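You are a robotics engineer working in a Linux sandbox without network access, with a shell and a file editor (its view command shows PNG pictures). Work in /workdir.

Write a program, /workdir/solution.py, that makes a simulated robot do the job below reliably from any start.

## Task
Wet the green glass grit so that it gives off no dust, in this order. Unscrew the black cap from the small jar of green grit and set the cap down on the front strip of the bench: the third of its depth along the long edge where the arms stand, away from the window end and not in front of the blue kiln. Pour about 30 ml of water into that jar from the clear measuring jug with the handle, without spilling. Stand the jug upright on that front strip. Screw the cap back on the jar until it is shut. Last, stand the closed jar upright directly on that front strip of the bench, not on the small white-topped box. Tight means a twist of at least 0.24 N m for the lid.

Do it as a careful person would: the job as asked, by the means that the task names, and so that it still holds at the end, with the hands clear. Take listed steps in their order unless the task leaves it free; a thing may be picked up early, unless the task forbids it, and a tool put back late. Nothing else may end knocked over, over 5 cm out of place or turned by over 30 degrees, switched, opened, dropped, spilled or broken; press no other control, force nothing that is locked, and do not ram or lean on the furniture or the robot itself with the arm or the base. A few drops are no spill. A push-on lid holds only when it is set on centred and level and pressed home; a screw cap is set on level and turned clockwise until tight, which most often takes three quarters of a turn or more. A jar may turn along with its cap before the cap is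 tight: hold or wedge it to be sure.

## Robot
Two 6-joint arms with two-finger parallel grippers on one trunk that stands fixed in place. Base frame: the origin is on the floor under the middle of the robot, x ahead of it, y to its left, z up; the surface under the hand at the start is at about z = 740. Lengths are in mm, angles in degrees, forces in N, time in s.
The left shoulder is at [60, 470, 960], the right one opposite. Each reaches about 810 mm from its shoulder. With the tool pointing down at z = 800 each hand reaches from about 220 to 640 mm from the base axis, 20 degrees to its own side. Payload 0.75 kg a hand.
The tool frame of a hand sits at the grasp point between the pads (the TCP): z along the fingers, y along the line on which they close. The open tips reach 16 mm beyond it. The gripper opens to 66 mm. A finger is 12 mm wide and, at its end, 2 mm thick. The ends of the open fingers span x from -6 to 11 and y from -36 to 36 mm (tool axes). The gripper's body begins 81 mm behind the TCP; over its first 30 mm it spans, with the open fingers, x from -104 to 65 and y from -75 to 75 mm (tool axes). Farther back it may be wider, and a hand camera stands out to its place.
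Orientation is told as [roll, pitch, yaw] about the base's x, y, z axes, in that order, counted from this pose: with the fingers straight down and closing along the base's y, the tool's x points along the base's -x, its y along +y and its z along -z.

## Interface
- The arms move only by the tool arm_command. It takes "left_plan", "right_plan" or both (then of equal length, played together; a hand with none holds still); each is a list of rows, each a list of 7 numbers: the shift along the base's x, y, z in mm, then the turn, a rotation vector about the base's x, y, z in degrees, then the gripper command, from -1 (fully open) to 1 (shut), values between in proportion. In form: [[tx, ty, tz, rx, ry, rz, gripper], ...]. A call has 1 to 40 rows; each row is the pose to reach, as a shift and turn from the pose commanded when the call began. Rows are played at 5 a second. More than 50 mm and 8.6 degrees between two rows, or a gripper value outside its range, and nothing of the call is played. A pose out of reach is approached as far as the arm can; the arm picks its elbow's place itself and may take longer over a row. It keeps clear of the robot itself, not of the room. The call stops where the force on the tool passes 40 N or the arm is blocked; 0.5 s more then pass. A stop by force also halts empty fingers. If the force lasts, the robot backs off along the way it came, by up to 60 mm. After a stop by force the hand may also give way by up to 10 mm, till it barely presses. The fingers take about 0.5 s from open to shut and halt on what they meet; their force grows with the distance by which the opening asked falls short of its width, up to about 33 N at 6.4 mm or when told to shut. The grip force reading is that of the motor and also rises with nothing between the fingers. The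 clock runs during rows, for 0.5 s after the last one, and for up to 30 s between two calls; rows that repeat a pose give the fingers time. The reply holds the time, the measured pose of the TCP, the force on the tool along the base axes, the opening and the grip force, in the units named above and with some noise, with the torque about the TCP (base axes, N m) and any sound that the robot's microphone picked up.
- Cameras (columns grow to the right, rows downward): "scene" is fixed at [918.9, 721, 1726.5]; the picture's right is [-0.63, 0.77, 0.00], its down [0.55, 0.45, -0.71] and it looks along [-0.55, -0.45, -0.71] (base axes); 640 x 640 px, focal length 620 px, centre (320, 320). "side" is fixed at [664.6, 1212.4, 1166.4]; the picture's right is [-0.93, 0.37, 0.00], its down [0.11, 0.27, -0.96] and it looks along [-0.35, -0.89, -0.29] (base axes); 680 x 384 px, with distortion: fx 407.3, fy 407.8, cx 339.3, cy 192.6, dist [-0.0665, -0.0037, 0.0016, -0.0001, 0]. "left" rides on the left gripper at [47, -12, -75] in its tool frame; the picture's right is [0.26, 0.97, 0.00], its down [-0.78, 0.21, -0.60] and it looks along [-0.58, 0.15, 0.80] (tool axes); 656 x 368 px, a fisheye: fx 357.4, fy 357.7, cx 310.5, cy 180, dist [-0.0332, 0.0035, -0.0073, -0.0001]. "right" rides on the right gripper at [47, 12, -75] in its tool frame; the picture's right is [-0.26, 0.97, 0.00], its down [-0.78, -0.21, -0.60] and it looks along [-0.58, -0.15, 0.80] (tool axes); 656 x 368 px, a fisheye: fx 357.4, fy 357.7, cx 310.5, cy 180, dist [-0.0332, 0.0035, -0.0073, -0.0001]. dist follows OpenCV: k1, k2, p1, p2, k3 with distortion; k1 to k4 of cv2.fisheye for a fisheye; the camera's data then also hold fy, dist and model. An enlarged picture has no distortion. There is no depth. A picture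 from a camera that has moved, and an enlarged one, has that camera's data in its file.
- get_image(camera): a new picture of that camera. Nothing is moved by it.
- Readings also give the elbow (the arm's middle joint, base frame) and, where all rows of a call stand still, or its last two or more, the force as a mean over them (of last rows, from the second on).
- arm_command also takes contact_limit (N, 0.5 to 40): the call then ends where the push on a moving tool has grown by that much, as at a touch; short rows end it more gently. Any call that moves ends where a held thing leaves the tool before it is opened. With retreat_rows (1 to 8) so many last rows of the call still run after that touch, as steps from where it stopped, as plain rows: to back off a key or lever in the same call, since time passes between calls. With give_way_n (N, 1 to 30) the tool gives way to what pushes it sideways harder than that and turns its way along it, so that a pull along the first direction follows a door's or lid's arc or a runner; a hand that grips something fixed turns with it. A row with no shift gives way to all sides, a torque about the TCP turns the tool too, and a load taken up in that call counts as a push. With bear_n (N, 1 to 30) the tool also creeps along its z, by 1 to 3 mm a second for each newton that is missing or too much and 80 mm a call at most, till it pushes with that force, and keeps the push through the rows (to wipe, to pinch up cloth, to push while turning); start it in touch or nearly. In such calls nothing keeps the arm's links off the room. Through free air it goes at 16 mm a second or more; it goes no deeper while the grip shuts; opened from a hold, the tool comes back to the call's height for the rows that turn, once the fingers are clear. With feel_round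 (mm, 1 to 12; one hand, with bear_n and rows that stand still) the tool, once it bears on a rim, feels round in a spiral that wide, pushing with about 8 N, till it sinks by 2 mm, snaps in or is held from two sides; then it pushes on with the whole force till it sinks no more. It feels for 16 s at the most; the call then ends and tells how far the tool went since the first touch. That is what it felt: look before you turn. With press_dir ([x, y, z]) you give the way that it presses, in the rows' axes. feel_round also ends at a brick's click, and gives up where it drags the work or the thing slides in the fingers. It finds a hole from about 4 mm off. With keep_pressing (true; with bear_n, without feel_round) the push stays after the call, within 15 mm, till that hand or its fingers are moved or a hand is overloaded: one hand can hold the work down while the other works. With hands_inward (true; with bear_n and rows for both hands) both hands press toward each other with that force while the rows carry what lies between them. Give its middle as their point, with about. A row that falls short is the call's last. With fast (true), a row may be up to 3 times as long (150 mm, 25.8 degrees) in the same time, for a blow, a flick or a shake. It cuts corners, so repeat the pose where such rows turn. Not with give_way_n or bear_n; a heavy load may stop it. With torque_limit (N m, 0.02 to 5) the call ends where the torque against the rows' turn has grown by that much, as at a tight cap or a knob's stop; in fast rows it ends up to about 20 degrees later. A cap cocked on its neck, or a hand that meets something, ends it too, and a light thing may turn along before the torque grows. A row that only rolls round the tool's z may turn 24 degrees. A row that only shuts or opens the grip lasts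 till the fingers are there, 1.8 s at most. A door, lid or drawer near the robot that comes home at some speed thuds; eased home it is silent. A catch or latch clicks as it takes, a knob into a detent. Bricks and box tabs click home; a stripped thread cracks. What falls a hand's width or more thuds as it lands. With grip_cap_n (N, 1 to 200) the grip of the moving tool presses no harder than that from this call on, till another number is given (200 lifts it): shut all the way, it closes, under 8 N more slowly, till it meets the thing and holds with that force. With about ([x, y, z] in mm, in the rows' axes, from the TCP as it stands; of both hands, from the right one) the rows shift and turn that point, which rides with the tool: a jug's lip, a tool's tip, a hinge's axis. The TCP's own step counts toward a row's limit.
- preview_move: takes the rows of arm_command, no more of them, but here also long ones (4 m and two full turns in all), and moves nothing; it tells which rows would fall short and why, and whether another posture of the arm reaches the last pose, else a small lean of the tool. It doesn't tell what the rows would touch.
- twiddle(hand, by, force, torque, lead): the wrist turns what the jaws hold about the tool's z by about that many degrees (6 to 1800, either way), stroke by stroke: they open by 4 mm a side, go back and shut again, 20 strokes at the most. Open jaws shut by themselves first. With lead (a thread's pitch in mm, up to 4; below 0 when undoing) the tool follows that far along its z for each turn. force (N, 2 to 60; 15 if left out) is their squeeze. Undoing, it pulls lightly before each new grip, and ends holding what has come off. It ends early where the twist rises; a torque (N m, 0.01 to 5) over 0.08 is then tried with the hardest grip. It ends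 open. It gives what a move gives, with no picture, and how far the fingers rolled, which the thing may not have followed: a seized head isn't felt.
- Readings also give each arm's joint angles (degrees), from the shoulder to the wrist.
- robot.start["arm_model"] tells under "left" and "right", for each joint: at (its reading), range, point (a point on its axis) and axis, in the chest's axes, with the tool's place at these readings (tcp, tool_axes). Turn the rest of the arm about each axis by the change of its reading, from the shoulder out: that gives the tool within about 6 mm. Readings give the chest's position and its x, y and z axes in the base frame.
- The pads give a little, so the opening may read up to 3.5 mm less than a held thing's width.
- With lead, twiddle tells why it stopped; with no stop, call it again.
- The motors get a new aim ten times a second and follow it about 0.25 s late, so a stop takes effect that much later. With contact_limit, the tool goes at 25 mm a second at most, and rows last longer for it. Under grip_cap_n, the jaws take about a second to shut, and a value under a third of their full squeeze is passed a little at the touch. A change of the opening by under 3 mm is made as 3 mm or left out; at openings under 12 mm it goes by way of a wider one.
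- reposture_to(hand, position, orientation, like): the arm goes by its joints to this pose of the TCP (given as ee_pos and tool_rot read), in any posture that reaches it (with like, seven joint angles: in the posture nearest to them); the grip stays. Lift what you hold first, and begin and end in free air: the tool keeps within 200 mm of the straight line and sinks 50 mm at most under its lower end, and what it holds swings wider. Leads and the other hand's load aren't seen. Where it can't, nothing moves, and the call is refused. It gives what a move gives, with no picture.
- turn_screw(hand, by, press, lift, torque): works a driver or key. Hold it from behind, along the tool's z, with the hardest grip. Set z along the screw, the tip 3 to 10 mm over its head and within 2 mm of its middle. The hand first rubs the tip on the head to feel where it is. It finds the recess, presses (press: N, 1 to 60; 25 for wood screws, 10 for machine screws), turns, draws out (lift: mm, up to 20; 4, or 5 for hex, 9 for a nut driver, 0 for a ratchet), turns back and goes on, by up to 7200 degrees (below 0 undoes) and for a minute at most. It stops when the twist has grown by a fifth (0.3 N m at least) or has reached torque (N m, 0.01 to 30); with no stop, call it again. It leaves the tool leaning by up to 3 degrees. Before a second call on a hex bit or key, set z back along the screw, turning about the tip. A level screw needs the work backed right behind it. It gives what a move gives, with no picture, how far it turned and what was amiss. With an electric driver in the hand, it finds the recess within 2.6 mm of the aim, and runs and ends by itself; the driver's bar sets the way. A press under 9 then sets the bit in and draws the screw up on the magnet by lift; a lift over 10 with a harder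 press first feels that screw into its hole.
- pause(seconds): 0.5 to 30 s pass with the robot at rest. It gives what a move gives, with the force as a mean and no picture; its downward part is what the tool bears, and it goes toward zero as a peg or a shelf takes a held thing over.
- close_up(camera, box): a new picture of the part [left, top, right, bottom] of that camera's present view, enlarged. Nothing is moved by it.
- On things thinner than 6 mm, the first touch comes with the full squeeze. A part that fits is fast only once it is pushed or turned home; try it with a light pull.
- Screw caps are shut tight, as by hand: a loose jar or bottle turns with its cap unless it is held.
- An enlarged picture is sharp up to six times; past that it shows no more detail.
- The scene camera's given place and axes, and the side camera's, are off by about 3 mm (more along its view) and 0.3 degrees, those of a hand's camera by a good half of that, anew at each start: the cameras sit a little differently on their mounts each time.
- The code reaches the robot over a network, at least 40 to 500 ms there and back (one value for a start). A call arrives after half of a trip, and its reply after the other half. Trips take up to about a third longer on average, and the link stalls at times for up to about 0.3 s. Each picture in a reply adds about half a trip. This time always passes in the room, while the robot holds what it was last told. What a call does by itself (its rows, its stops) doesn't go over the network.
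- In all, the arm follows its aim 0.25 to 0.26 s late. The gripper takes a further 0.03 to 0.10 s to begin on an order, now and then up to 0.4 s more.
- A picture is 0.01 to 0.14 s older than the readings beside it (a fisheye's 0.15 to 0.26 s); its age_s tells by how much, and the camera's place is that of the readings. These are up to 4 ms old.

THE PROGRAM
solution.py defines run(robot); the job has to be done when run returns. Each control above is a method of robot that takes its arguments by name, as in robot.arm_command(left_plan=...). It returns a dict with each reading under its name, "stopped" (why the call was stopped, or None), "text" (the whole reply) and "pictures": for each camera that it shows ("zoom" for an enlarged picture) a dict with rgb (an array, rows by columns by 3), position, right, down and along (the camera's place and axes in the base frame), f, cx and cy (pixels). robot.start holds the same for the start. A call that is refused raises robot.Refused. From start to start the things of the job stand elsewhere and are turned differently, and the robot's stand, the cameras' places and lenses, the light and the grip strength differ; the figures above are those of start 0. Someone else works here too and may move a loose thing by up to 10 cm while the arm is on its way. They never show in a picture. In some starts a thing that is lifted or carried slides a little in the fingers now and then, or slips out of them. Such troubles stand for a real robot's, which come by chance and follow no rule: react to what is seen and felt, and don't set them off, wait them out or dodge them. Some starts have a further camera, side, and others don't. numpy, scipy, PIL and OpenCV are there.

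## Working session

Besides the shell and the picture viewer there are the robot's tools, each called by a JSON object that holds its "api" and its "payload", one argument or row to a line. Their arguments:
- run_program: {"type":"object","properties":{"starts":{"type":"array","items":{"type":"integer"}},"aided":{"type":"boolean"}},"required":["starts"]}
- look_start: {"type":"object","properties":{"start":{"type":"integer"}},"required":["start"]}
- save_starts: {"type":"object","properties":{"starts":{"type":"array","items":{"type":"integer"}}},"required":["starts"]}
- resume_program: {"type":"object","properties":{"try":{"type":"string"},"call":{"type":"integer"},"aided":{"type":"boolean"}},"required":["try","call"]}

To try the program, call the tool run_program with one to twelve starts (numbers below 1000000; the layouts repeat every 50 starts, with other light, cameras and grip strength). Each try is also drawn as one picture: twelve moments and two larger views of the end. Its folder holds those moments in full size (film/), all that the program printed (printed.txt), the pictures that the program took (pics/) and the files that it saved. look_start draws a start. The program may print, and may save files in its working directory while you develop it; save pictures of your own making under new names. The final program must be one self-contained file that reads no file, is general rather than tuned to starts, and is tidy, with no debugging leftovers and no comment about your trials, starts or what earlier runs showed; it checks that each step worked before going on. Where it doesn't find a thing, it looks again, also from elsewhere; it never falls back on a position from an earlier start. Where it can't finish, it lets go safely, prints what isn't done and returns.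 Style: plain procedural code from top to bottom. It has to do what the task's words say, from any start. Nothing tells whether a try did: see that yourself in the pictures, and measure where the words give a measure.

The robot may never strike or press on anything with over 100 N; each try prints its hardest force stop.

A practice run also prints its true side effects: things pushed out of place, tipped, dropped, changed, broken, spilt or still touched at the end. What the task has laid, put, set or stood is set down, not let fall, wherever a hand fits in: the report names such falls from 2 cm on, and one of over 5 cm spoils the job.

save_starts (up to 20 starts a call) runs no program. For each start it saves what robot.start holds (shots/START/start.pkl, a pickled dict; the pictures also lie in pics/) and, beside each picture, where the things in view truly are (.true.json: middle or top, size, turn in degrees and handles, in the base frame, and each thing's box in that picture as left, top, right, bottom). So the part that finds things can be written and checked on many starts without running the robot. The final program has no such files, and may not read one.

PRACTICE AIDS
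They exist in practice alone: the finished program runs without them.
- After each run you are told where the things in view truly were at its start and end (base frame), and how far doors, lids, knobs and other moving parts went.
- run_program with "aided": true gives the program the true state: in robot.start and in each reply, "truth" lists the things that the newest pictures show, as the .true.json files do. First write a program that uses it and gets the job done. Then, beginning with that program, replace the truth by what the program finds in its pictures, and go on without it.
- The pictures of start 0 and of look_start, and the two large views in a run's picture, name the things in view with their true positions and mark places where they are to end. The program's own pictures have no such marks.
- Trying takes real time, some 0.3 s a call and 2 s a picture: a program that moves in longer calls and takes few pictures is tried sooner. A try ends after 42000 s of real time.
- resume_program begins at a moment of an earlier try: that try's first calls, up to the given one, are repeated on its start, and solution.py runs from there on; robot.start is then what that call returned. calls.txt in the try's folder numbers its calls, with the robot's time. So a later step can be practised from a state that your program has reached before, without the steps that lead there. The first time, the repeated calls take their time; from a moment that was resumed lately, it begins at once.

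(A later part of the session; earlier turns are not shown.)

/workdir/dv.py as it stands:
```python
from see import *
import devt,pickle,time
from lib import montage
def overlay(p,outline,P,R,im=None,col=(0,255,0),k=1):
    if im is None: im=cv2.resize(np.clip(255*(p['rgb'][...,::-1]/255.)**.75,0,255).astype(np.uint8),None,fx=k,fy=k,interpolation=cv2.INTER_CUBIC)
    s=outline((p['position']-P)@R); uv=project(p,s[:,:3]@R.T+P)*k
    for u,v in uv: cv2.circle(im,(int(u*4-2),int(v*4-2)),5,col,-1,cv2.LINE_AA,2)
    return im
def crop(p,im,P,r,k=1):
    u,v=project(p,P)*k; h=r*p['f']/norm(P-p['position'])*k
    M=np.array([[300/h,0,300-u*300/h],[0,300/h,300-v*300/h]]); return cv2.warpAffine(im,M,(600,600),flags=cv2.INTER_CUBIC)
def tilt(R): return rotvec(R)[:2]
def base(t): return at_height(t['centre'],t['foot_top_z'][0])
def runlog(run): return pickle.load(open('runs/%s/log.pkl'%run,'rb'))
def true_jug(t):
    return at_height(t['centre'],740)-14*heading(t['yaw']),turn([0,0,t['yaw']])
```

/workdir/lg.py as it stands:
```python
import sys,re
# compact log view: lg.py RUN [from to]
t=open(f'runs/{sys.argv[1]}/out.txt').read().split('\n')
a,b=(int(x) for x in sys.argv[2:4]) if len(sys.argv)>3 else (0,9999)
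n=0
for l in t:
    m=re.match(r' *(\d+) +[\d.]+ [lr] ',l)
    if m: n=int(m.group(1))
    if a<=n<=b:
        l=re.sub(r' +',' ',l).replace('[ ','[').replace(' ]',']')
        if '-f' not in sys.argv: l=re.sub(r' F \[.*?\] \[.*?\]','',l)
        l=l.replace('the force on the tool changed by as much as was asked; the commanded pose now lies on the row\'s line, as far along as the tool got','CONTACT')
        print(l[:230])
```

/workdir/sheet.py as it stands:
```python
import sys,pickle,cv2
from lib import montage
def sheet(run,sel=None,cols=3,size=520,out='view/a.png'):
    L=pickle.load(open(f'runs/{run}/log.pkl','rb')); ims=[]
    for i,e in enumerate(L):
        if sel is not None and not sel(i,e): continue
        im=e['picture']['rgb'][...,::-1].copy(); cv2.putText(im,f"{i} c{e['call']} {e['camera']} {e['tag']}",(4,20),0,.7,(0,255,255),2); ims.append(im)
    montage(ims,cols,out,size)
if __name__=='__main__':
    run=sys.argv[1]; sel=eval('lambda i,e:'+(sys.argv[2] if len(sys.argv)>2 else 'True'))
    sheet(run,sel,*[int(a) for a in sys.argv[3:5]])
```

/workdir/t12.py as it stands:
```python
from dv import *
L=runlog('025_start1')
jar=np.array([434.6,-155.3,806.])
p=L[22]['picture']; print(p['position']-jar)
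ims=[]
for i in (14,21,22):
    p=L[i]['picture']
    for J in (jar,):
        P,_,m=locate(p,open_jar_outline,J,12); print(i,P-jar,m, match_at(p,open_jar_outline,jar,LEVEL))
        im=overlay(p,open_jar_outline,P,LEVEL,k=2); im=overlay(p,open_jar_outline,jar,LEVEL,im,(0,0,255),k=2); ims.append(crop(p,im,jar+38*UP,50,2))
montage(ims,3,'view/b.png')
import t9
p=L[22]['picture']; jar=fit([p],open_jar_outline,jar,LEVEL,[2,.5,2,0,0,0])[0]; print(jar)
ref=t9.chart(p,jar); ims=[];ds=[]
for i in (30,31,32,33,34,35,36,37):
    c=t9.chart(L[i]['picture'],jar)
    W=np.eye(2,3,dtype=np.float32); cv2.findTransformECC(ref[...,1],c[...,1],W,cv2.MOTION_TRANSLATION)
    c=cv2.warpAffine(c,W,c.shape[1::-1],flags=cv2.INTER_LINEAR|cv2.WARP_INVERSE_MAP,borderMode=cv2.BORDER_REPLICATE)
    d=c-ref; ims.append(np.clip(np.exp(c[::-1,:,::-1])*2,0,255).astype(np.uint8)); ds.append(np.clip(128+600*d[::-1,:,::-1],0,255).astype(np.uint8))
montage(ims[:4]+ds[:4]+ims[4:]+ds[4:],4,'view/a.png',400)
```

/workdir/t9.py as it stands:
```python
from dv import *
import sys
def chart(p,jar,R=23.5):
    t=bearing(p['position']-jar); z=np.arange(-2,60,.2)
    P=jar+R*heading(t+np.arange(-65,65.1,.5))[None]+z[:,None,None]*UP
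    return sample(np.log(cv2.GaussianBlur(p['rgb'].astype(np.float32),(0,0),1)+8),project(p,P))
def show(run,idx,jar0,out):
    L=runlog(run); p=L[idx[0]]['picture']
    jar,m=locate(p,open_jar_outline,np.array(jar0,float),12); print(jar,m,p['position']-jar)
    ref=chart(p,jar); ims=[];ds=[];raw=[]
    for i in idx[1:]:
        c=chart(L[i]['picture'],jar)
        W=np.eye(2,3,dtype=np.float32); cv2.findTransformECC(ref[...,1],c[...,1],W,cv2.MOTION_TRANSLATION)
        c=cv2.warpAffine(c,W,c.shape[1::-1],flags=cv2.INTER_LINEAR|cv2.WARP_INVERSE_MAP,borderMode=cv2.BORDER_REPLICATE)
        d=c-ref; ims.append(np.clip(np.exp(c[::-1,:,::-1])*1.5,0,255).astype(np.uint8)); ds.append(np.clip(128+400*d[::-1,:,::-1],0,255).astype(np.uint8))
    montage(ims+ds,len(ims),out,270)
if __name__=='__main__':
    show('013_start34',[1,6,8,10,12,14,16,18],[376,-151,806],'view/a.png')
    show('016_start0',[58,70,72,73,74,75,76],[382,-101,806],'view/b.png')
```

```bash
cd /workdir && python3 lg.py 025_start1 | cut -c1-210 | head -330
```

```text
 true jar [430, -150, 842, -90, 0] lid [430, -150, 876, -90, 0] jug [413, 212, 812, -5, 0] box [430, -150, 773, -90, 0]
 2 2.5 r reposture<go [344.1 -229.4 1043.2] q [40.2 4. 88.4 0.1 89.9 0.3] o 66.0
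 box [5.9 -5.8 1.6 -0.2 0.6 0.8] [16 23 23 24]
 4 5.4 l reposture<go [309.2 51.1 1073.6] q [59.3 30.6 43. 0. 107.7 0.3] o 66.0
 box [4.7 -14.7 0.6 -0.4 -3. 4.2] [15 24 24 18]
CHECKPOINT survey 5
 6 8.5 l reposture<go [333.3 221.1 1054.] q [40.3 2.1 88.7 2.4 92.9 -5.6] o 66.0
 examine left jug [400.6 206.9 740.6] [1. -1.8 0.6] -4 0.65
 rim [441. 248.5 868.] [457.8 282.8 868.] 14.028298369909237 77.44757666480285
 9 11.8 l fingers<gape [333.2 221.8 1053.5] q [40.2 1.9 89.1 2.4 92.7 -5.6] o 44.1
 10 13.2 l reposture<go [435.4 249.4 952.9] q [28.6 17.3 87.5 2.4 78.3 -19.] o 44.1
 11 14.5 l move<turn_jug [443.4 247.3 907.9] q [28.3 20.9 91.1 2.4 70.2 -19.6] o 44.1
 12 18.1 l move<turn_jug [441.9 250.1 868.] q [28. 23.4 95.4 2.6 62.9 -19.8] o 44.1
 13 20.4 l fingers<grip [441. 248.3 867.9] q [28.1 23.4 95.4 3. 62.9 -19.9] o 3.0
 true jug [410, 215, 812, -10, 0]
 14 22.7 l move<shift [438.9 251. 891.5] q [28.2 21.6 93.3 2.3 68. -19.5] o 2.7
 true jug [409, 221, 833, -10, 4]
 15 25.2 l move<turn_jug [530.4 275. 899.1] q [20.8 33.8 71.3 2.5 76.3 -27.] o 2.7
 true jug [502, 243, 840, -11, 5]
 16 29.4 l turn_jug<ready_jug [459.6 283.3 896.] q [23.3 21.1 93.1 2.6 67.5 53.2] o 2.7
 true jug [486, 258, 837, 67, 5]
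 17 30.5 l move<set_down [457. 283.7 892.7] q [23.5 21.1 93.8 2.4 67. 53.2] o 2.7
 true jug [483, 258, 834, 67, 5]
 18 33.4 l move<set_down [459.1 281.8 871.5] q [23.5 23. 95.2 2.6 63.2 53.3] o 2.7
 >> ["stopped in row 10 (left hand): CONTACT"]
 true jug [486, 255, 814, 67, 2]
 19 35.2 l fingers<withdraw [457.2 282.9 871.6] q [23.5 23. 95.2 2.6 64. 53.1] o 44.4
 true jug [485, 257, 812, 67, 0]
 20 37.6 l move<withdraw [457.5 281.9 943.] q [23.6 18.3 88. 2.7 76.3 53.2] o 44.4
 21 38.9 l move<rise [458.2 281.8 999.3] q [23.6 16.3 80. 2.5 86.2 53.2] o 44.4
 22 40.7 l reposture<go [371.6 300.1 1054.8] q [26.4 -0.5 91.8 2.4 92. -5.5] o 44.4
 examine left jug [480.3 237.7 744.3] [-9.3 3.4 4.3] 67 0.54
CHECKPOINT ready_jug 23
 24 43.5 l fingers<gape [370.4 300.5 1054.4] q [26.4 -0.6 92. 2.4 92.1 -5.9] o 66.0
 25 46.6 l reposture<go [376.6 -88.2 988.1] q [64.2 26.6 90. 83. -13.4 101.8] o 66.0
 box [-3.9 -0. -0.7 -0.3 0.4 -0.2] [14 20 22 24]
 examine left jar [433.9 -155.5 806.1] [-0.7 -0.2 0.1] 0 0.86
 28 50.5 l move<hold_jar [391.2 -110.7 866.5] q [63.6 44. 84.9 48.6 -19.4 138.1] o 66.0
 examine left jar [434.4 -155.4 806.4] [0.5 0.1 0.4] 0 0.75
 30 52.8 l move<hold_jar [410. -125.9 858.1] q [62.6 48.7 78. 49.2 -18.2 136.7] o 66.0
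 31 55.3 l move<hold_jar [433. -154.7 845.3] q [61.6 56.7 64.1 60.9 -13.8 123.3] o 66.0
 32 57.3 l fingers<grip [433.5 -155. 845.7] q [61.6 56.7 64.1 60.5 -13.7 123.4] o 49.5
 33 60.4 r reposture<go [433.1 -158.6 969.7] q [40.8 27. 69.2 -0.3 84.2 161.6] o 66.0
 34 61.6 r move<take_top [435. -154.7 915.3] q [40.9 29.9 74.9 -0.2 75.4 161.9] o 66.0
 true jar [429, -151, 844, -91, 0]
 examine right cap [434.7 -158.1 873.2] [0.2 -2.6 2.7] 0 0.77
 36 65.1 r move<take_top [433.8 -157.8 891.1] q [40.8 30.3 79. -0.3 70.2 161.3] o 66.0
 37 67.2 r fingers<grip [433.2 -157.1 890.9] q [40.8 30.3 79.1 -0.2 70.1 161.3] o 42.3
 38 69.8 r roll<unscrew [433.5 -157.6 891.] q [40.8 30.3 79.1 -0.2 70.1 146.7] o 42.3
 true lid [430, -151, 877, -76, 0]
 39 75.1 r roll<unscrew [434.9 -156.7 892.6] q [40.8 30.2 79. 0.2 70.4 -25.7] o 42.3
 true jar [428, -153, 844, -91, 1] lid [428, -153, 879, 96, 1]
 40 79.8 r roll<unscrew [434.1 -157.2 894.3] q [40.7 30. 78.9 -0.2 70.6 -158.9] o 42.3
 true jar [430, -151, 844, -91, 3] lid [431, -153, 881, -131, 0]
 41 82.2 r move<shift [433. -158.9 902.8] q [40.7 29.5 78.1 -0.3 72.5 -158.9] o 42.3
 true lid [430, -155, 889, -131, 1]
 gap [-0.5 -1.9 76.4] guess [-0.2 -1.7 76.4] [434.9 -158. 808.5] 0.77 0.73
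 43 84.6 r move<shift [433.6 -158.5 939.9] q [40.8 27.8 73.7 -0.4 78.7 -158.5] o 42.3
 true lid [430, -154, 926, -131, 1]
 44 87.5 r move<park_cap [444.3 -318.9 934.5] q [22.2 13. 97.7 0.1 68. -157.6] o 42.3
 true lid [442, -315, 921, -151, 1]
 45 90.0 r move<set_down [447.2 -320.4 785.9] q [22. 28.5 106.1 -0.5 44.3 -157.1] o 42.3
 true lid [445, -317, 769, -153, 3]
 46 92.9 r move<set_down [444.7 -320.1 763.6] q [22.1 31.5 106.5 -0.3 41.5 -157.2] o 42.3
 >> ["stopped in row 10 (right hand): CONTACT"]
 true lid [442, -317, 747, -153, 1]
 47 95.0 r fingers<withdraw [444.8 -319.9 763.7] q [22.1 31.5 106.4 -0.2 41.5 -157.2] o 66.0
 48 97.5 r move<withdraw [445. -320.2 833.3] q [22.1 23. 104.2 -0.2 52.8 -157.3] o 66.0
 49 99.1 l fingers<withdraw [434. -155.4 845.3] q [61.5 56.9 63.8 60.7 -13.6 123.4] o 65.7
 true jar [429, -151, 842, -91, 0]
 50 101.6 l move<withdraw [394.8 -110.7 874.4] q [63.1 43.3 85.1 45.3 -19.2 140.] o 65.7
 examine right cap [445. -324.5 741.3] [0.4 -4.2 1.3] 0 0.87
CHECKPOINT open_jar 51
 52 104.5 r move<rise [445.9 -319.5 941.5] q [22.1 13.6 95.4 -0.2 71. -157.3] o 66.0
 53 106.3 r reposture<watch [494.7 -294.7 907.] q [7.8 32.9 80.6 37.2 82.4 -117.1] o 66.0
 box [2.8 -1.4 -1.2 -0. -0.5 -0.4] [24 15 12 24]
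 55 109.5 l move<rise [393.6 -107.3 997.3] q [63.2 30.6 81.3 100. -13.2 83.4] o 65.7
 56 112.6 l reposture<go [361. 302.2 1055.3] q [27. -2.9 94.5 2.5 91.3 -5.5] o 65.7
 examine left jug [481.9 238.7 744.2] [1.6 1. 4.2] 67 0.7
 examine right jar [432.8 -155.5 805.5] [-2.1 2.5 -3.] 0 0.64
 62 117.3 l fingers<gape [359.5 304.6 1055.1] q [26.8 -2.9 94.7 2.3 91.8 -5.6] o 35.7
 63 121.2 l reposture<go [469. 346.7 981.6] q [8.6 2.4 145.6 -15.1 -50.6 4.8] o 35.7
 64 123.9 l move<take_jug [476.7 342.9 835.2] q [9.4 38.6 140.4 -10.5 -80.4 -3.6] o 35.7
 65 125.4 l move<take_jug [481.8 341.8 841.5] q [9. 37.9 139.6 -11.5 -79.9 -3.5] o 35.7
 examine right jug [484.5 248.3 740.8] [2.6 9.6 0.8] 68 0.52
 67 128.7 l move<take_jug [522.2 326.1 836.9] q [11.1 39.8 130.9 -9.1 -72.9 -2.3] o 35.7
 68 130.7 l fingers<grip [522.5 325.8 837.2] q [11.1 39.8 130.8 -9.1 -72.9 -1.9] o 8.1
 69 132.8 l move<shift [523.2 325.5 861.3] q [11.2 34.5 132.3 -9.2 -68.9 -2.4] o 8.1
 true jug [486, 259, 831, 67, 4]
CHECKPOINT jug 69
 70 135.1 l move<shift [519.1 326.9 988.4] q [11.2 8.3 134.5 -12.6 -45.2 3.8] o 8.1
 true jug [483, 260, 957, 67, 4]
 71 139.7 l travel<bring_jug [555.3 -24.6 994.] q [44.5 38.4 80.1 10. -20.3 -7.8] o 5.7
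 true jug [491, -75, 966, 48, 2]
 72 143.9 l bring_jug<wet_grit [541.8 -41.8 1011.9] q [48.8 38.3 77.9 32.5 -22.9 -77.5] o 5.7
 true jug [511, -55, 932, 48, 49]
 73 145.3 r reposture<watch [501. -309.5 855.2] q [0.8 47.9 76.4 53.1 92.9 -129.1] o 66.0
CHECKPOINT near 73
 jug [-0.6 11.5 0.6] [-1.6 -1.7 -1.7] 0.5 jar [-2.4 5.7 1.] 0.67
 75 148.5 l move<bring_jug [533.2 -51.5 1008.5] q [50.8 39. 76.7 41.8 -23.5 -90.5] o 5.7
 true jug [505, -59, 926, 47, 54]
 jug [0. -0.7 -0.1] [-0.1 0.5 -0.1] 0.5 jar [-3.8 10.5 0.8] 0.65
 77 152.2 l move<bring_jug [529.4 -43.5 994.3] q [51.2 39. 79.8 41.3 -27. -92.1] o 5.7
 true jug [504, -48, 911, 48, 57]
 jug [-1.4 5.4 2.5] [0.2 1.2 -0.] 0.46 jar [-1. 3. 0.2] 0.62
CHECKPOINT brought 78
 80 154.8 l tip<pour [524.4 -50.1 1000.3] q [51.4 38.9 79.8 36.7 -27.5 -89.] o 5.7
 true jug [501, -55, 916, 49, 58]
 tilt 57.2 56.81 lip [4.7 3.7 79.2] 10.199999999999998 0.006 154.8
 82 156.4 l tip<pour [523.5 -52.6 1000.5] q [51.3 38.9 79.6 34.9 -26.7 -89.4] o 5.7
 true jug [501, -55, 916, 47, 59]
 tilt 58.400000000000006 58.6 lip [4.1 6.2 75.7] 10.399999999999997 0.011 156.4
 84 158.1 l tip<pour [523.4 -55. 1004.3] q [51.2 38.9 78.9 34.1 -25.8 -89.9] o 5.7
 true jug [503, -56, 919, 46, 60]
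 tilt 59.60000000000001 59.53 lip [4.5 6.2 77.5] 10.199999999999998 0.008 158.1
 86 159.6 l tip<pour [523.4 -56.9 1007.2] q [51.2 38.9 78.6 33.4 -25.7 -90.9] o 5.7
 true jug [504, -56, 922, 46, 62]
 tilt 60.80000000000001 61.11 lip [6.6 7.1 77.1] 10.199999999999998 0.015 159.6
 88 161.3 l tip<pour [522.3 -59.1 1009.3] q [51.3 38.9 78.3 33.1 -25.4 -91.6] o 5.7
 true jug [504, -58, 924, 46, 63]
 tilt 62.000000000000014 61.92 lip [6. 7. 77.6] 9.999999999999996 0.01 161.3
 90 162.8 l tip<pour [520. -62.4 1011.8] q [51.6 38.9 77.8 33.5 -25.1 -92.9] o 5.7
 true jug [503, -60, 926, 45, 64]
 tilt 63.20000000000002 62.85 lip [4.8 5.6 78.3] 10.199999999999998 0.009 162.8
 92 164.5 l tip<pour [518.3 -65.2 1013.9] q [51.7 38.8 77.6 32.2 -24.8 -93.3] o 5.7
 true jug [502, -61, 928, 45, 65]
 true jug [503, -61, 930, 45, 65]
 tilt 64.40000000000002 64.4 lip [4.8 6.3 77.4] 10.199999999999998 0.007 164.5
 94 166.1 l tip<pour [517.3 -68.2 1018.4] q [51.8 38.8 76.9 32.2 -24.4 -94.7] o 5.7
 true jug [503, -63, 932, 45, 66]
 tilt 65.60000000000002 65.54 lip [5.4 5.5 79.7] 12.599999999999996 0.009 166.1
 96 167.8 l tip<pour [516. -70.3 1018.4] q [52. 38.8 76.7 32.4 -23.8 -96.2] o 5.7
 true jug [502, -63, 932, 43, 68]
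 tilt 66.80000000000003 66.8 lip [5.2 6.6 77.5] 4.599999999999999 0.011 167.8
 98 169.3 l tip<pour [513.2 -73.6 1021.8] q [52.3 38.8 76.3 31.7 -23.8 -96.6] o 5.7
 true jug [501, -66, 936, 44, 69]
 tilt 68.00000000000003 67.77 lip [4. 5.1 79.1] 11.999999999999996 0.008 169.3
100 170.8 l tip<pour [511.5 -75.6 1023.9] q [52.5 38.8 76.1 32.3 -24. -98.5] o 5.7
 true jug [501, -67, 938, 44, 70]
 tilt 69.20000000000003 69.1 lip [4.7 5.2 79.] 3.1999999999999993 0.008 170.8
102 172.4 l tip<pour [510.6 -77.4 1025.5] q [52.6 38.8 75.9 31.7 -23.7 -99.7] o 5.7
 true jug [502, -67, 939, 44, 72]
 tilt 70.40000000000003 70.83 lip [6.6 6.8 77.6] 9.599999999999998 0.014 172.4
104 174.1 l tip<pour [508. -79.9 1026.7] q [52.9 38.7 75.7 31.6 -23.7 -100.3] o 5.7
 true jug [500, -68, 941, 43, 72]
 tilt 71.60000000000004 71.44 lip [4.8 5.7 77.9] 12.599999999999996 0.011 174.1
106 176.0 l tip<pour [505.6 -83.9 1030.7] q [53.1 38.7 75.1 31.2 -23.1 -101.5] o 5.4
 true jug [499, -71, 945, 43, 74]
 tilt 72.80000000000004 72.88 lip [4.5 4.9 79.5] 13.199999999999996 0.015 176.0
108 177.6 l tip<pour [505.2 -84.2 1031.5] q [53.1 38.7 75. 30.9 -23. -102.] o 5.4
 tilt 74.00000000000004 73.58 lip [5.2 6.2 79.3] 13.399999999999997 0.013 177.6
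110 179.2 l tip<pour [502.1 -87.3 1032.3] q [53.6 38.7 74.8 32.2 -23. -104.7] o 5.4
 true jug [498, -72, 947, 42, 76]
 tilt 75.20000000000005 75.17 lip [4.9 6. 77.8] 13.199999999999996 0.015 179.2
112 180.8 l tip<pour [500.9 -88.8 1034.4] q [53.6 38.7 74.8 30.9 -23.2 -104.6] o 5.4
 true jug [499, -73, 949, 43, 77]
 tilt 76.40000000000005 76.22 lip [5.8 6.3 78.4] 13.399999999999997 0.016 180.8
114 182.4 l tip<pour [498.3 -90.9 1035.7] q [53.9 38.6 74.7 30.7 -23.3 -105.9] o 5.4
 true jug [497, -74, 950, 44, 78]
 tilt 77.60000000000005 77.75 lip [6.2 7.1 77.6] 13.399999999999997 0.018 182.4
116 184.0 l tip<pour [494.4 -95.3 1038.4] q [54.3 38.6 74.2 31. -22.9 -107.6] o 5.4
 true jug [495, -77, 953, 43, 80]
 tilt 78.80000000000005 79.06 lip [4.4 5.6 78.6] 13.399999999999997 0.015 184.0
118 185.6 l tip<pour [492.8 -97. 1040.5] q [54.3 38.6 74.1 29.2 -22.9 -106.9] o 5.4
 true jug [495, -78, 956, 45, 81]
 tilt 80.00000000000006 80.01 lip [4.9 5.6 79.4] 13.199999999999996 0.02 185.6
120 187.7 l tip<pour [506.5 -84.1 1034.7] q [53.2 38.6 74.6 32.9 -22.9 -102.9] o 5.4
 true jug [500, -72, 948, 44, 73]
CHECKPOINT poured 121
CHECKPOINT wet_grit 121
122 193.0 l return_jug<stand_jug [549.1 -16.4 1015.2] q [44.7 34.4 82. 14.6 -17.1 -14.3] o 3.9
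 true jug [481, -63, 983, 49, 3]
123 197.7 l travel<return_jug [525.5 326.4 971.9] q [11.2 12.9 133.9 -11. -50.5 0.5] o 3.6
 true jug [478, 265, 935, 68, 6]
124 199.9 l move<set_down [520. 326. 858.7] q [11.2 34.7 132.8 -9.1 -69.4 -3.5] o 3.6
 true jug [471, 265, 824, 68, 5]
125 202.2 l move<set_down [525.6 328.4 845.3] q [11. 38.2 130.9 -8.5 -71.6 -2.2] o 3.6
 >> ["stopped in row 7 (left hand): CONTACT"]
 true jug [476, 266, 814, 68, 2]
126 203.9 l fingers<withdraw [525.2 328.1 845.2] q [10.9 38.2 131. -8.7 -71.6 -3.5] o 35.4
 true jug [476, 263, 812, 69, 0]
127 206.4 l move<withdraw [467. 350.3 867.5] q [8.1 31.4 144.7 -11.8 -78.7 -4.9] o 35.7
128 207.8 r reposture<watch [486.9 -273.7 893.] q [10.3 34.1 81.9 38.8 81.2 -115.4] o 66.0
129 209.8 l move<rise [467.3 348.9 998.9] q [8. -1.1 145.4 -16.6 -47.9 5.1] o 35.7
130 213.6 l reposture<go [360.4 307.5 1050.] q [26.5 -2.7 95.3 2.2 91.3 -5.6] o 35.7
 examine left jug [473.9 244.1 743.1] [-8. 5.5 3.1] 70 0.46
CHECKPOINT stand_jug 134
135 218.0 l fingers<gape [360.4 306.5 1052.] q [26.5 -2.8 95.1 2.3 91.4 -5.8] o 65.7
136 221.1 l reposture<go [367.1 -69.5 991.5] q [64.1 23.1 95.1 77.4 -14.3 107.6] o 65.7
 box [-0.1 -0.4 -0.6 0.1 -0. 0.] [20 24 24 24]
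 examine left jar [432.9 -156.3 804.8] [7.3 -20.1 -3.1] 0 0.72
139 225.3 l move<hold_jar [391.2 -110.5 866.] q [63.5 43.8 85.1 48.7 -19. 138.] o 65.7
 examine left jar [433.5 -156.6 805.2] [0.6 -0.3 -0.8] 0 0.63
141 227.6 l move<hold_jar [408.9 -128.3 858.3] q [62.7 48.8 77.7 48.6 -18.4 136.7] o 65.7
142 230.1 l move<hold_jar [431.6 -154.5 845.2] q [61.8 56.4 64.5 61.5 -13.9 123.3] o 65.7
143 232.1 l fingers<grip [431.6 -155.7 846.3] q [61.7 56.4 64.4 60.2 -13.8 124.4] o 49.8
144 233.4 r move<rise [485.9 -273.5 932.1] q [10.5 31.1 79. 38. 86. -111.2] o 66.0
145 235.2 r reposture<go [441.2 -326.4 829.2] q [21.5 23.3 104.9 0. 54.1 -137.9] o 66.0
146 236.5 r move<take_top [446.3 -324.3 796.8] q [21.7 26.7 106.9 -0.6 46. -138.5] o 66.0
 examine right cap [448.2 -322.7 742.] [3.2 1.8 2.] 0 0.82
148 240.1 r move<take_top [445.9 -322.7 758.7] q [21.7 32. 107.1 0. 40.7 -138.4] o 66.0
149 241.6 r move<take_top [446.5 -323.7 759.] q [21.7 31.9 107. -0.5 40.8 -138.] o 66.0
150 243.0 r move<take_top [449.5 -322.2 762.5] q [21.7 31.9 106.1 -0.4 41.8 -138.1] o 66.0
151 245.1 r fingers<grip [449.6 -321.4 762.6] q [21.7 31.9 106.1 0. 41.8 -138.4] o 42.6
 true lid [441, -319, 747, -153, 0]
152 248.2 r move<shift [447.9 -325.4 954.2] q [21.2 12.3 94.8 0. 73.1 -138.8] o 42.6
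 true lid [440, -323, 938, -153, 1]
CHECKPOINT picked 152
 cap [-0.8 3.1 19.9] [-3.8 0.8 0.] 0.83
155 251.3 r reposture<go [431.8 -160.7 959.] q [40.7 26. 73. -0.2 81.8 -138.4] o 42.6
 true lid [423, -159, 943, -133, 1]
156 253.5 r move<seat_cap [434.1 -154.6 905.6] q [41.1 29.8 77.2 -0.2 74. -138.1] o 42.6
 true lid [425, -153, 889, -133, 1]
 gap [-3.5 -1.2 77.5] guess [-0.2 -0.3 80.6] [432.9 -156.7 806.7] 0.72 0.62
158 255.6 r move<seat_cap [436. -153. 902.6] q [41.2 29.8 77.7 -0.2 72.4 -138.2] o 42.6
 true lid [427, -151, 886, -133, 0]
 gap [-1. 0.1 74.4] guess [-1.3 0.6 74.5] [432.9 -156.7 806.6] 0.72 0.65
CHECKPOINT over 159
160 257.8 r centre<seat_cap [436.8 -152.8 903.4] q [41.1 29.8 77.6 -0.3 72.5 -138.2] o 42.6
161 260.0 r seat_cap<shut_jar [437.5 -152.8 901.7] q [41.1 29.9 77.7 -0.3 72.1 -138.2] o 42.6
 true lid [429, -151, 886, -133, 0]
 gap [0.3 0.9 73.9] guess [0.6 0.3 73.5] [433.1 -156.9 806.5] 0.73 0.65
163 262.1 r centre<seat_cap [437.5 -152.9 901.7] q [41. 29.9 77.7 -0.2 72.1 -138.3] o 42.6
164 263.6 r centre<seat_cap [437.5 -153. 901.7] q [41. 29.9 77.7 -0.2 72.1 -138.3] o 42.6
165 265.0 r centre<seat_cap [437.1 -154.2 901.8] q [41. 29.9 77.7 -0.4 72.5 -138.3] o 42.6
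166 266.5 r centre<seat_cap [437.1 -154.2 901.8] q [41. 29.9 77.7 -0.4 72.5 -138.3] o 42.6
167 267.9 r centre<seat_cap [437. -154.2 901.8] q [41.1 29.9 77.7 -0.5 72.6 -138.1] o 42.6
168 269.4 r centre<seat_cap [437.1 -153. 901.6] q [41.1 29.9 77.7 -0.3 72.2 -138.1] o 42.6
169 271.8 r seat_cap<shut_jar [436.3 -153.4 895.7] q [41.1 30.6 77.9 -0.3 72. -138.1] o 42.6
 true lid [427, -152, 879, -133, 0]
 gap [-0.1 -0. 67.8] guess [-1.2 0.1 68.] [432.1 -156.9 806.5] 0.66 0.62
171 278.8 r roll<screw_down [435.2 -157.1 894.1] q [41.2 30.8 77.8 -0.5 72. -12.4] o 42.6
 >> ['stopped in row 28 (right hand): the torque grew by the amount asked; the commanded pose is now the measured one']
 true jar [427, -152, 843, -90, 1] lid [427, -152, 878, 101, 1]
172 280.4 r roll<screw_down [435. -157.2 894.2] q [41.2 30.8 77.8 -0.5 72.1 -11.8] o 42.3
 >> ['stopped in row 4 (right hand): the torque grew by the amount asked; the commanded pose is now the measured one']
CHECKPOINT tight 172
 gap [-0.3 0.5 61.7] guess [0. 0. 65.5] [431.7 -157.6 806.1] 0.65 0.65
174 283.1 l fingers<withdraw [431.1 -155.4 844.4] q [61.8 56.6 64.1 62.8 -13.5 123.9] o 65.7
175 285.6 l move<withdraw [389.9 -112.6 874.6] q [63.6 43. 85.3 46.4 -19.1 141.6] o 65.7
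CHECKPOINT shut_jar 175
176 288.0 r move<shift [435.8 -157.5 919.9] q [41.2 30.2 73.8 -0.7 78. -11.5] o 42.6
 true jar [427, -153, 868, -90, 2] lid [427, -152, 903, 100, 2]
177 291.1 r move<carry_jar [445.4 -319. 929.8] q [22.7 13.7 97.7 -0.3 67.7 -9.6] o 42.6
 true jar [440, -313, 879, -110, 1] lid [440, -313, 914, 80, 1]
178 292.9 r move<set_down [442.1 -320.8 856.1] q [22.6 19.6 104.7 -0.3 55. -9.1] o 42.6
 true jar [437, -315, 805, -111, 1] lid [436, -315, 840, 79, 1]
179 296.0 r move<set_down [442.3 -320.9 827.5] q [22.5 23.3 105.1 -0.1 51.7 -9.7] o 42.6
 >> ["stopped in row 11 (right hand): CONTACT"]
 true jar [436, -315, 777, -111, 0] lid [436, -315, 812, 80, 0]
180 298.5 r fingers<withdraw [442.1 -320.4 827.6] q [22.5 23.3 105.1 0.1 51.8 -9.9] o 66.0
181 301.0 r move<withdraw [440.5 -322.4 897.8] q [22.4 16.6 100.2 -0.2 64.7 -9.8] o 66.0
182 302.3 r move<rise [441.2 -322.5 940.3] q [22.2 13.4 96. 0.1 71.8 -9.8] o 66.0
183 303.9 r reposture<go [318.6 -369.9 1058.7] q [22.6 -15.1 106.8 -0.2 89.5 2.1] o 66.0
 examine right jar [441.4 -319.5 743.7] [-3.2 0.7 3.7] 0 0.82
185 307.3 l move<rise [388.6 -108. 989.5] q [63.6 30.7 82.2 97.7 -12.9 87.9] o 65.7
CHECKPOINT stand_jar 185
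Done.
```

```bash
cd /workdir && cat runs/025_start1/printed.txt | head -50; ls runs/025_start1/film | head; tail -5 runs/025_start1/calls.txt | cut -c1-300; python3 - <<'E'
import pickle
L=pickle.load(open('runs/025_start1/log.pkl','rb'))
for i,e in enumerate(L): print(i,e['call'],e['camera'],e['tag'],e['picture']['rgb'].shape, round(e['picture']['f']))
print(L[58]['truth'])
E
```

```text
00_0s.png
01_12s.png
02_38s.png
03_57s.png
04_75s.png
05_93s.png
06_121s.png
07_149s.png
08_174s.png
09_210s.png
181 301.0 s arm_command
182 302.3 s arm_command
183 303.9 s reposture_to
184 304.7 s close_up
185 307.3 s arm_command
0 1 scene survey (640, 640, 3) 640
1 3 right sight_box (368, 656, 3) 357
2 5 left sight_box (368, 656, 3) 357
3 7 left search (368, 656, 3) 357
4 8 left_zoom examine (656, 656, 3) 603
5 23 left_zoom examine (656, 656, 3) 656
6 26 left sight_box (368, 656, 3) 357
7 27 left_zoom examine (656, 656, 3) 1114
8 29 left_zoom examine (656, 656, 3) 567
9 35 right_zoom examine (656, 656, 3) 693
10 42 left cap_gap (368, 656, 3) 357
11 51 right_zoom examine (656, 656, 3) 979
12 54 right sight_box (368, 656, 3) 357
13 57 left_zoom examine (656, 656, 3) 660
14 58 right_zoom examine (656, 656, 3) 1080
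15 59 right_zoom wet_grit (656, 656, 3) 2447
16 60 scene_zoom wet_grit (640, 640, 3) 5610
17 61 left_zoom wet_grit (656, 656, 3) 1670
18 66 right_zoom examine (656, 656, 3) 1236
19 74 right_zoom sight_jug (656, 656, 3) 546
20 76 right_zoom sight_jug (656, 656, 3) 558
21 78 right_zoom sight_jug (656, 656, 3) 580
22 79 right_zoom pour (656, 656, 3) 1426
23 81 right_zoom pour (656, 656, 3) 1426
24 83 right_zoom pour (656, 656, 3) 1426
25 85 right_zoom pour (656, 656, 3) 1427
26 87 right_zoom pour (656, 656, 3) 1427
27 89 right_zoom pour (656, 656, 3) 1427
28 91 right_zoom pour (656, 656, 3) 1428
29 93 right_zoom pour (656, 656, 3) 1428
30 95 right_zoom pour (656, 656, 3) 1428
31 97 right_zoom pour (656, 656, 3) 1428
32 99 right_zoom pour (656, 656, 3) 1428
33 101 right_zoom pour (656, 656, 3) 1428
34 103 right_zoom pour (656, 656, 3) 1430
35 105 right_zoom pour (656, 656, 3) 1431
36 107 right_zoom pour (656, 656, 3) 1428
37 109 right_zoom pour (656, 656, 3) 1427
38 111 right_zoom pour (656, 656, 3) 1428
39 113 right_zoom pour (656, 656, 3) 1428
40 115 right_zoom pour (656, 656, 3) 1430
41 117 right_zoom pour (656, 656, 3) 1428
42 119 right_zoom pour (656, 656, 3) 1428
43 121 right_zoom pour (656, 656, 3) 1431
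44 131 left_zoom examine (656, 656, 3) 650
45 132 right_zoom stand_jug (656, 656, 3) 2447
46 133 scene_zoom stand_jug (640, 640, 3) 5618
47 134 left_zoom stand_jug (656, 656, 3) 1635
48 137 left sight_box (368, 656, 3) 357
49 138 left_zoom examine (656, 656, 3) 1121
50 140 left_zoom examine (656, 656, 3) 566
51 147 right_zoom examine (656, 656, 3) 765
52 153 right seat_cap (368, 656, 3) 357
53 154 left seat_cap (368, 656, 3) 357
54 157 left cap_gap (368, 656, 3) 357
55 159 left cap_gap (368, 656, 3) 357
56 162 left cap_gap (368, 656, 3) 357
57 170 left cap_gap (368, 656, 3) 357
58 173 left cap_gap (368, 656, 3) 357
59 184 right_zoom examine (656, 656, 3) 1767
{'green frit jar': {'name': 'green frit jar', 'centre': [427.0, -152.0, 843.0], 'size': [52.0, 52.0, 73.0], 'yaw': -90.0, 'tilt': 1, 'foot_top_z': [806.0, 880.0]}, 'bench front strip': {'name': 'bench front strip', 'top': [450.0, 150.0, 740.0], 'size': [1100.0, 240.0], 'yaw': -90.0}, 'measuring jug': {'name': 'measuring jug', 'centre': [475.0, 263.0, 812.0], 'size': [173.0, 120.0, 145.0], 'yaw': 70.0, 'tilt': 0, 'foot_top_z': [740.0, 885.0], 'handles': [[503.0, 339.0, 820.0]]}, 'dark lens box': {'name': 'dark lens box', 'centre': [430.0, -150.0, 773.0], 'size': [170.0, 110.0, 66.0], 'yaw': -90.0, 'tilt': 0, 'foot_top_z': [740.0, 806.0]}, 'ultraviolet lamp slider': {'name': 'ultraviolet lamp slider', 'centre': [605.0, -29.0, 769.0], 'moves': 'slides', 'axis': [0.0, -1.0, 0.03], 'now': -0.0, 'shut_open': [0.0, 8.0]}, 'ultraviolet hand lamp': {'name': 'ultraviolet hand lamp', 'centre': [605.0, -27.0, 754.0], 'size': [115.0, 30.0, 30.0], 'yaw': -90.0, 'tilt': 2, 'foot_top_z': [737.0, 771.0]}, 'quench jar': {'name': 'quench jar', 'centre': [675.0, -230.0, 790.0], 'size': [80.0, 80.0, 100.0], 'yaw': -90.0, 'tilt': 0, 'foot_top_z':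 [740.0, 840.0]}, 'coral frit jar': {'name': 'coral frit jar', 'centre': [685.0, -145.0, 776.0], 'size': [52.0, 52.0, 73.0], 'yaw': -90.0, 'tilt': 0, 'foot_top_z': [740.0, 813.0]}, 'cobalt rod end': {'name': 'cobalt rod end', 'centre': [626.0, -335.0, 747.0], 'size': [35.0, 7.0, 7.0], 'yaw': -100.0, 'tilt': 0, 'foot_top_z': [744.0, 751.0]}, 'cobalt frit jar': {'name': 'cobalt frit jar', 'centre': [700.0, -80.0, 776.0], 'size': [52.0, 52.0, 73.0], 'yaw': -90.0, 'tilt': 0, 'foot_top_z': [740.0, 813.0]}, 'sea green rod end': {'name': 'sea green rod end', 'centre': [642.0, -335.0, 747.0], 'size': [35.0, 7.0, 7.0], 'yaw': -92.0, 'tilt': 0, 'foot_top_z': [744.0, 751.0]}, 'scrap glass tin': {'name': 'scrap glass tin', 'centre': [650.0, -335.0, 770.0], 'size': [90.0, 90.0, 60.0], 'yaw': -90.0, 'tilt': 0, 'foot_top_z': [740.0, 800.0]}, 'coral rod end': {'name': 'coral rod end', 'centre': [658.0, -335.0, 747.0], 'size': [35.0, 7.0, 7.0], 'yaw': -84.0, 'tilt': 0, 'foot_top_z': [744.0, 751.0]}, 'lid': {'name': 'lid', 'centre': [427.0, -152.0, 878.0], 'size': [44.0, 44.0, 13.0], 'yaw': 101.0, 'tilt': 1, 'foot_top_z': [871.0, 885.0]}}
```

```bash
cd /workdir && python3 sheet.py 025_start1 'i in (12,14,15,16,17,18,19,20,21,22,33,35)' 4 480
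```

```text
(no output)
```

View /workdir/view/a.png

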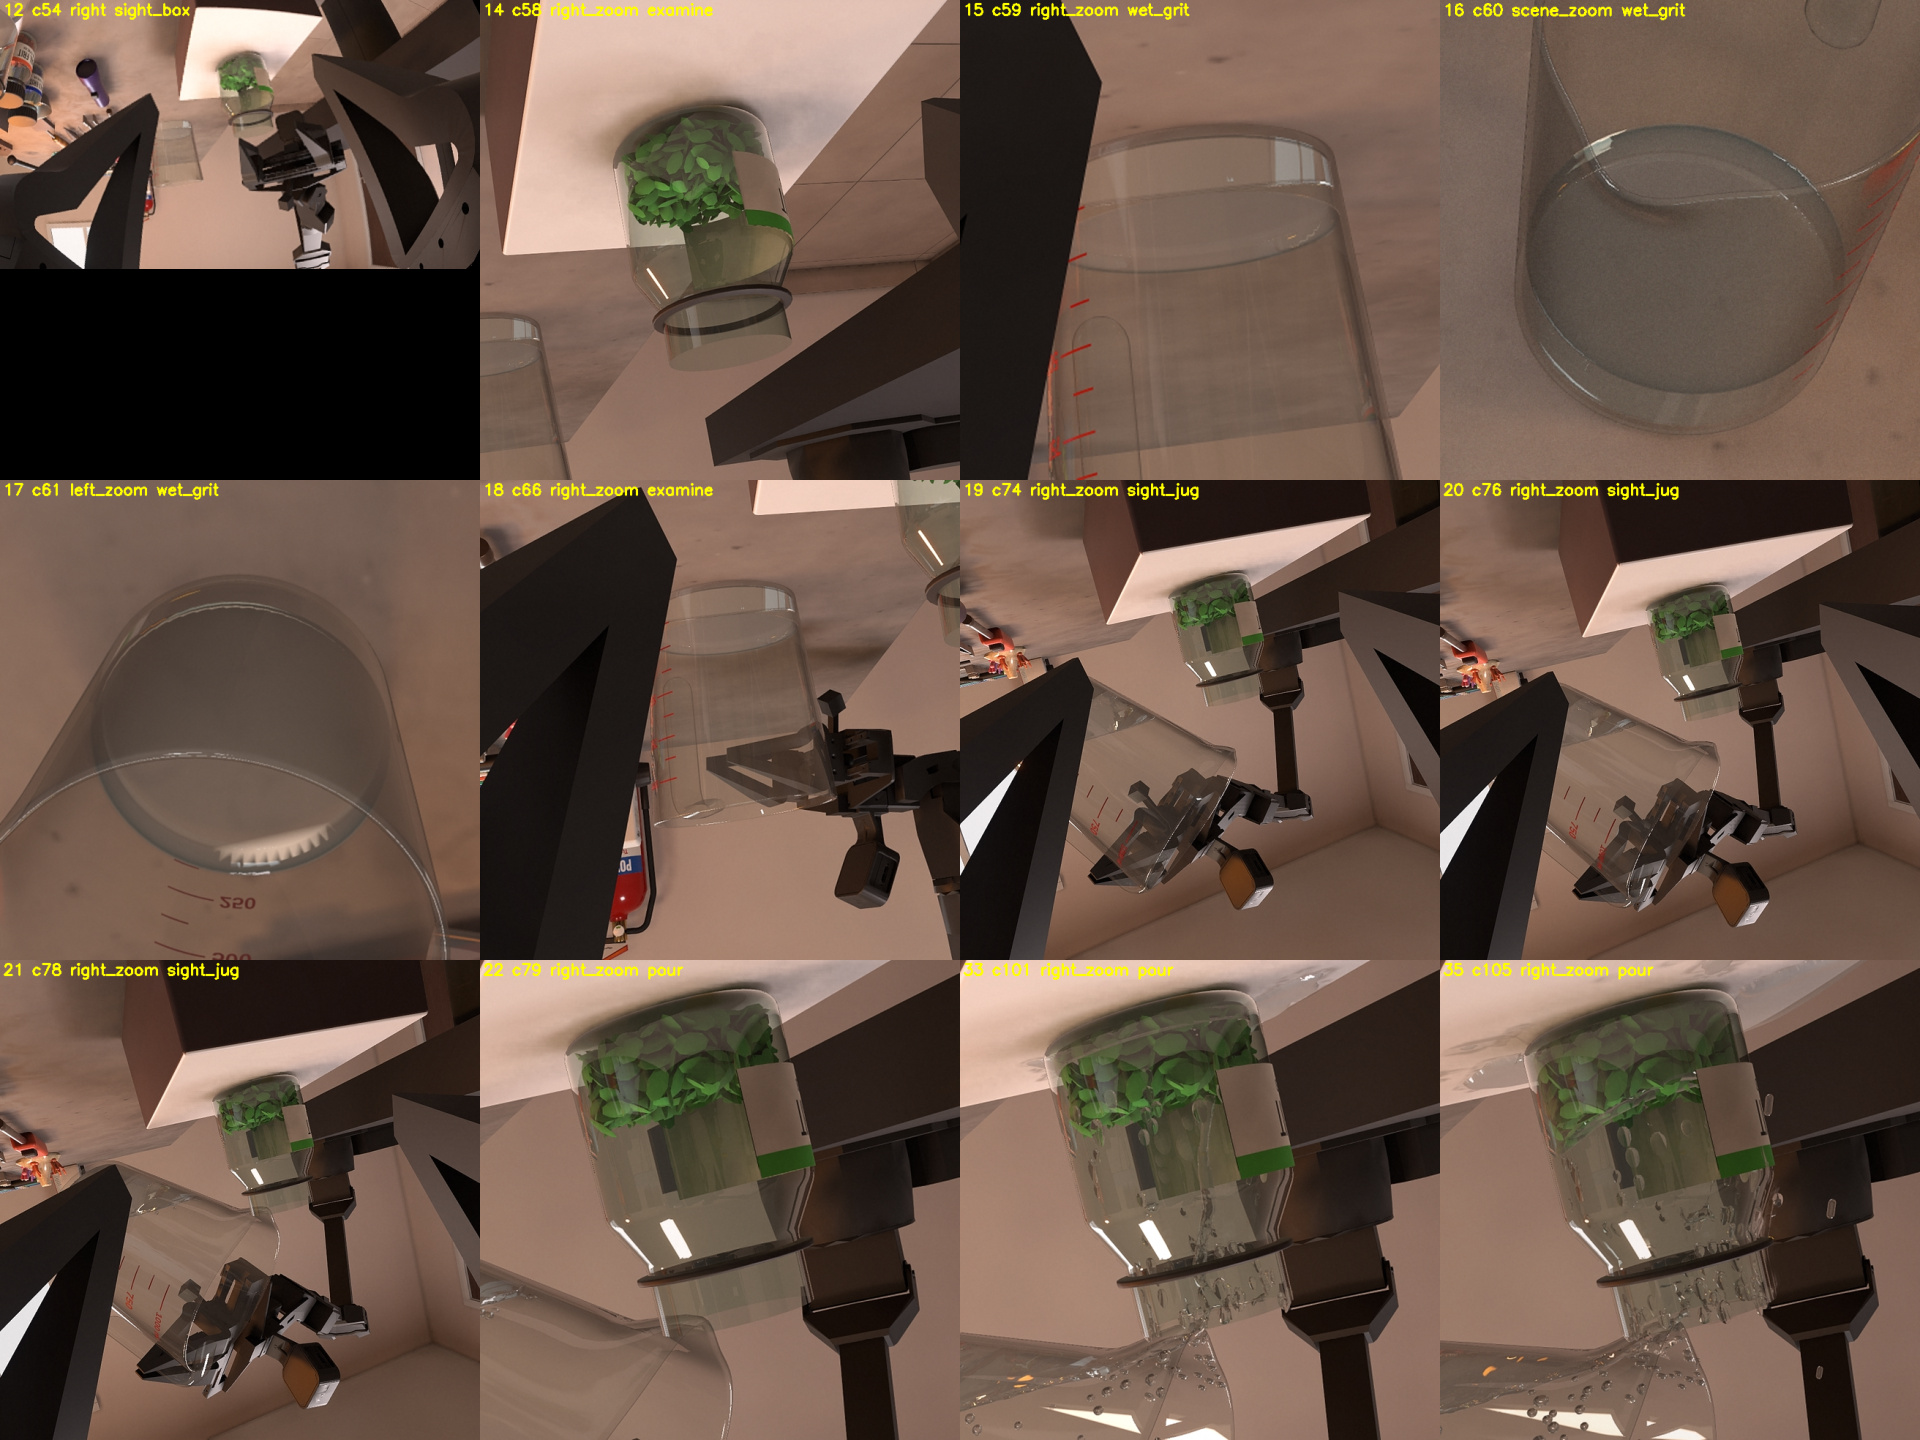

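```bash
cd /workdir && python3 t12.py
```

```text
[  93.21442677 -240.37628145   44.25175068]
14 [-3.87970755  3.77828024 -1.77309832] 0.6712995169154569 0.3975767853994082
21 [-4.30665424  5.66788234  0.92737797] 0.6529285822900186 0.5532204520798814
22 [-4.47310384  4.53286859  0.85714093] 0.5989164404666834 0.43686414056055595
[ 431.93440289 -154.39778732  806.59222369]
```

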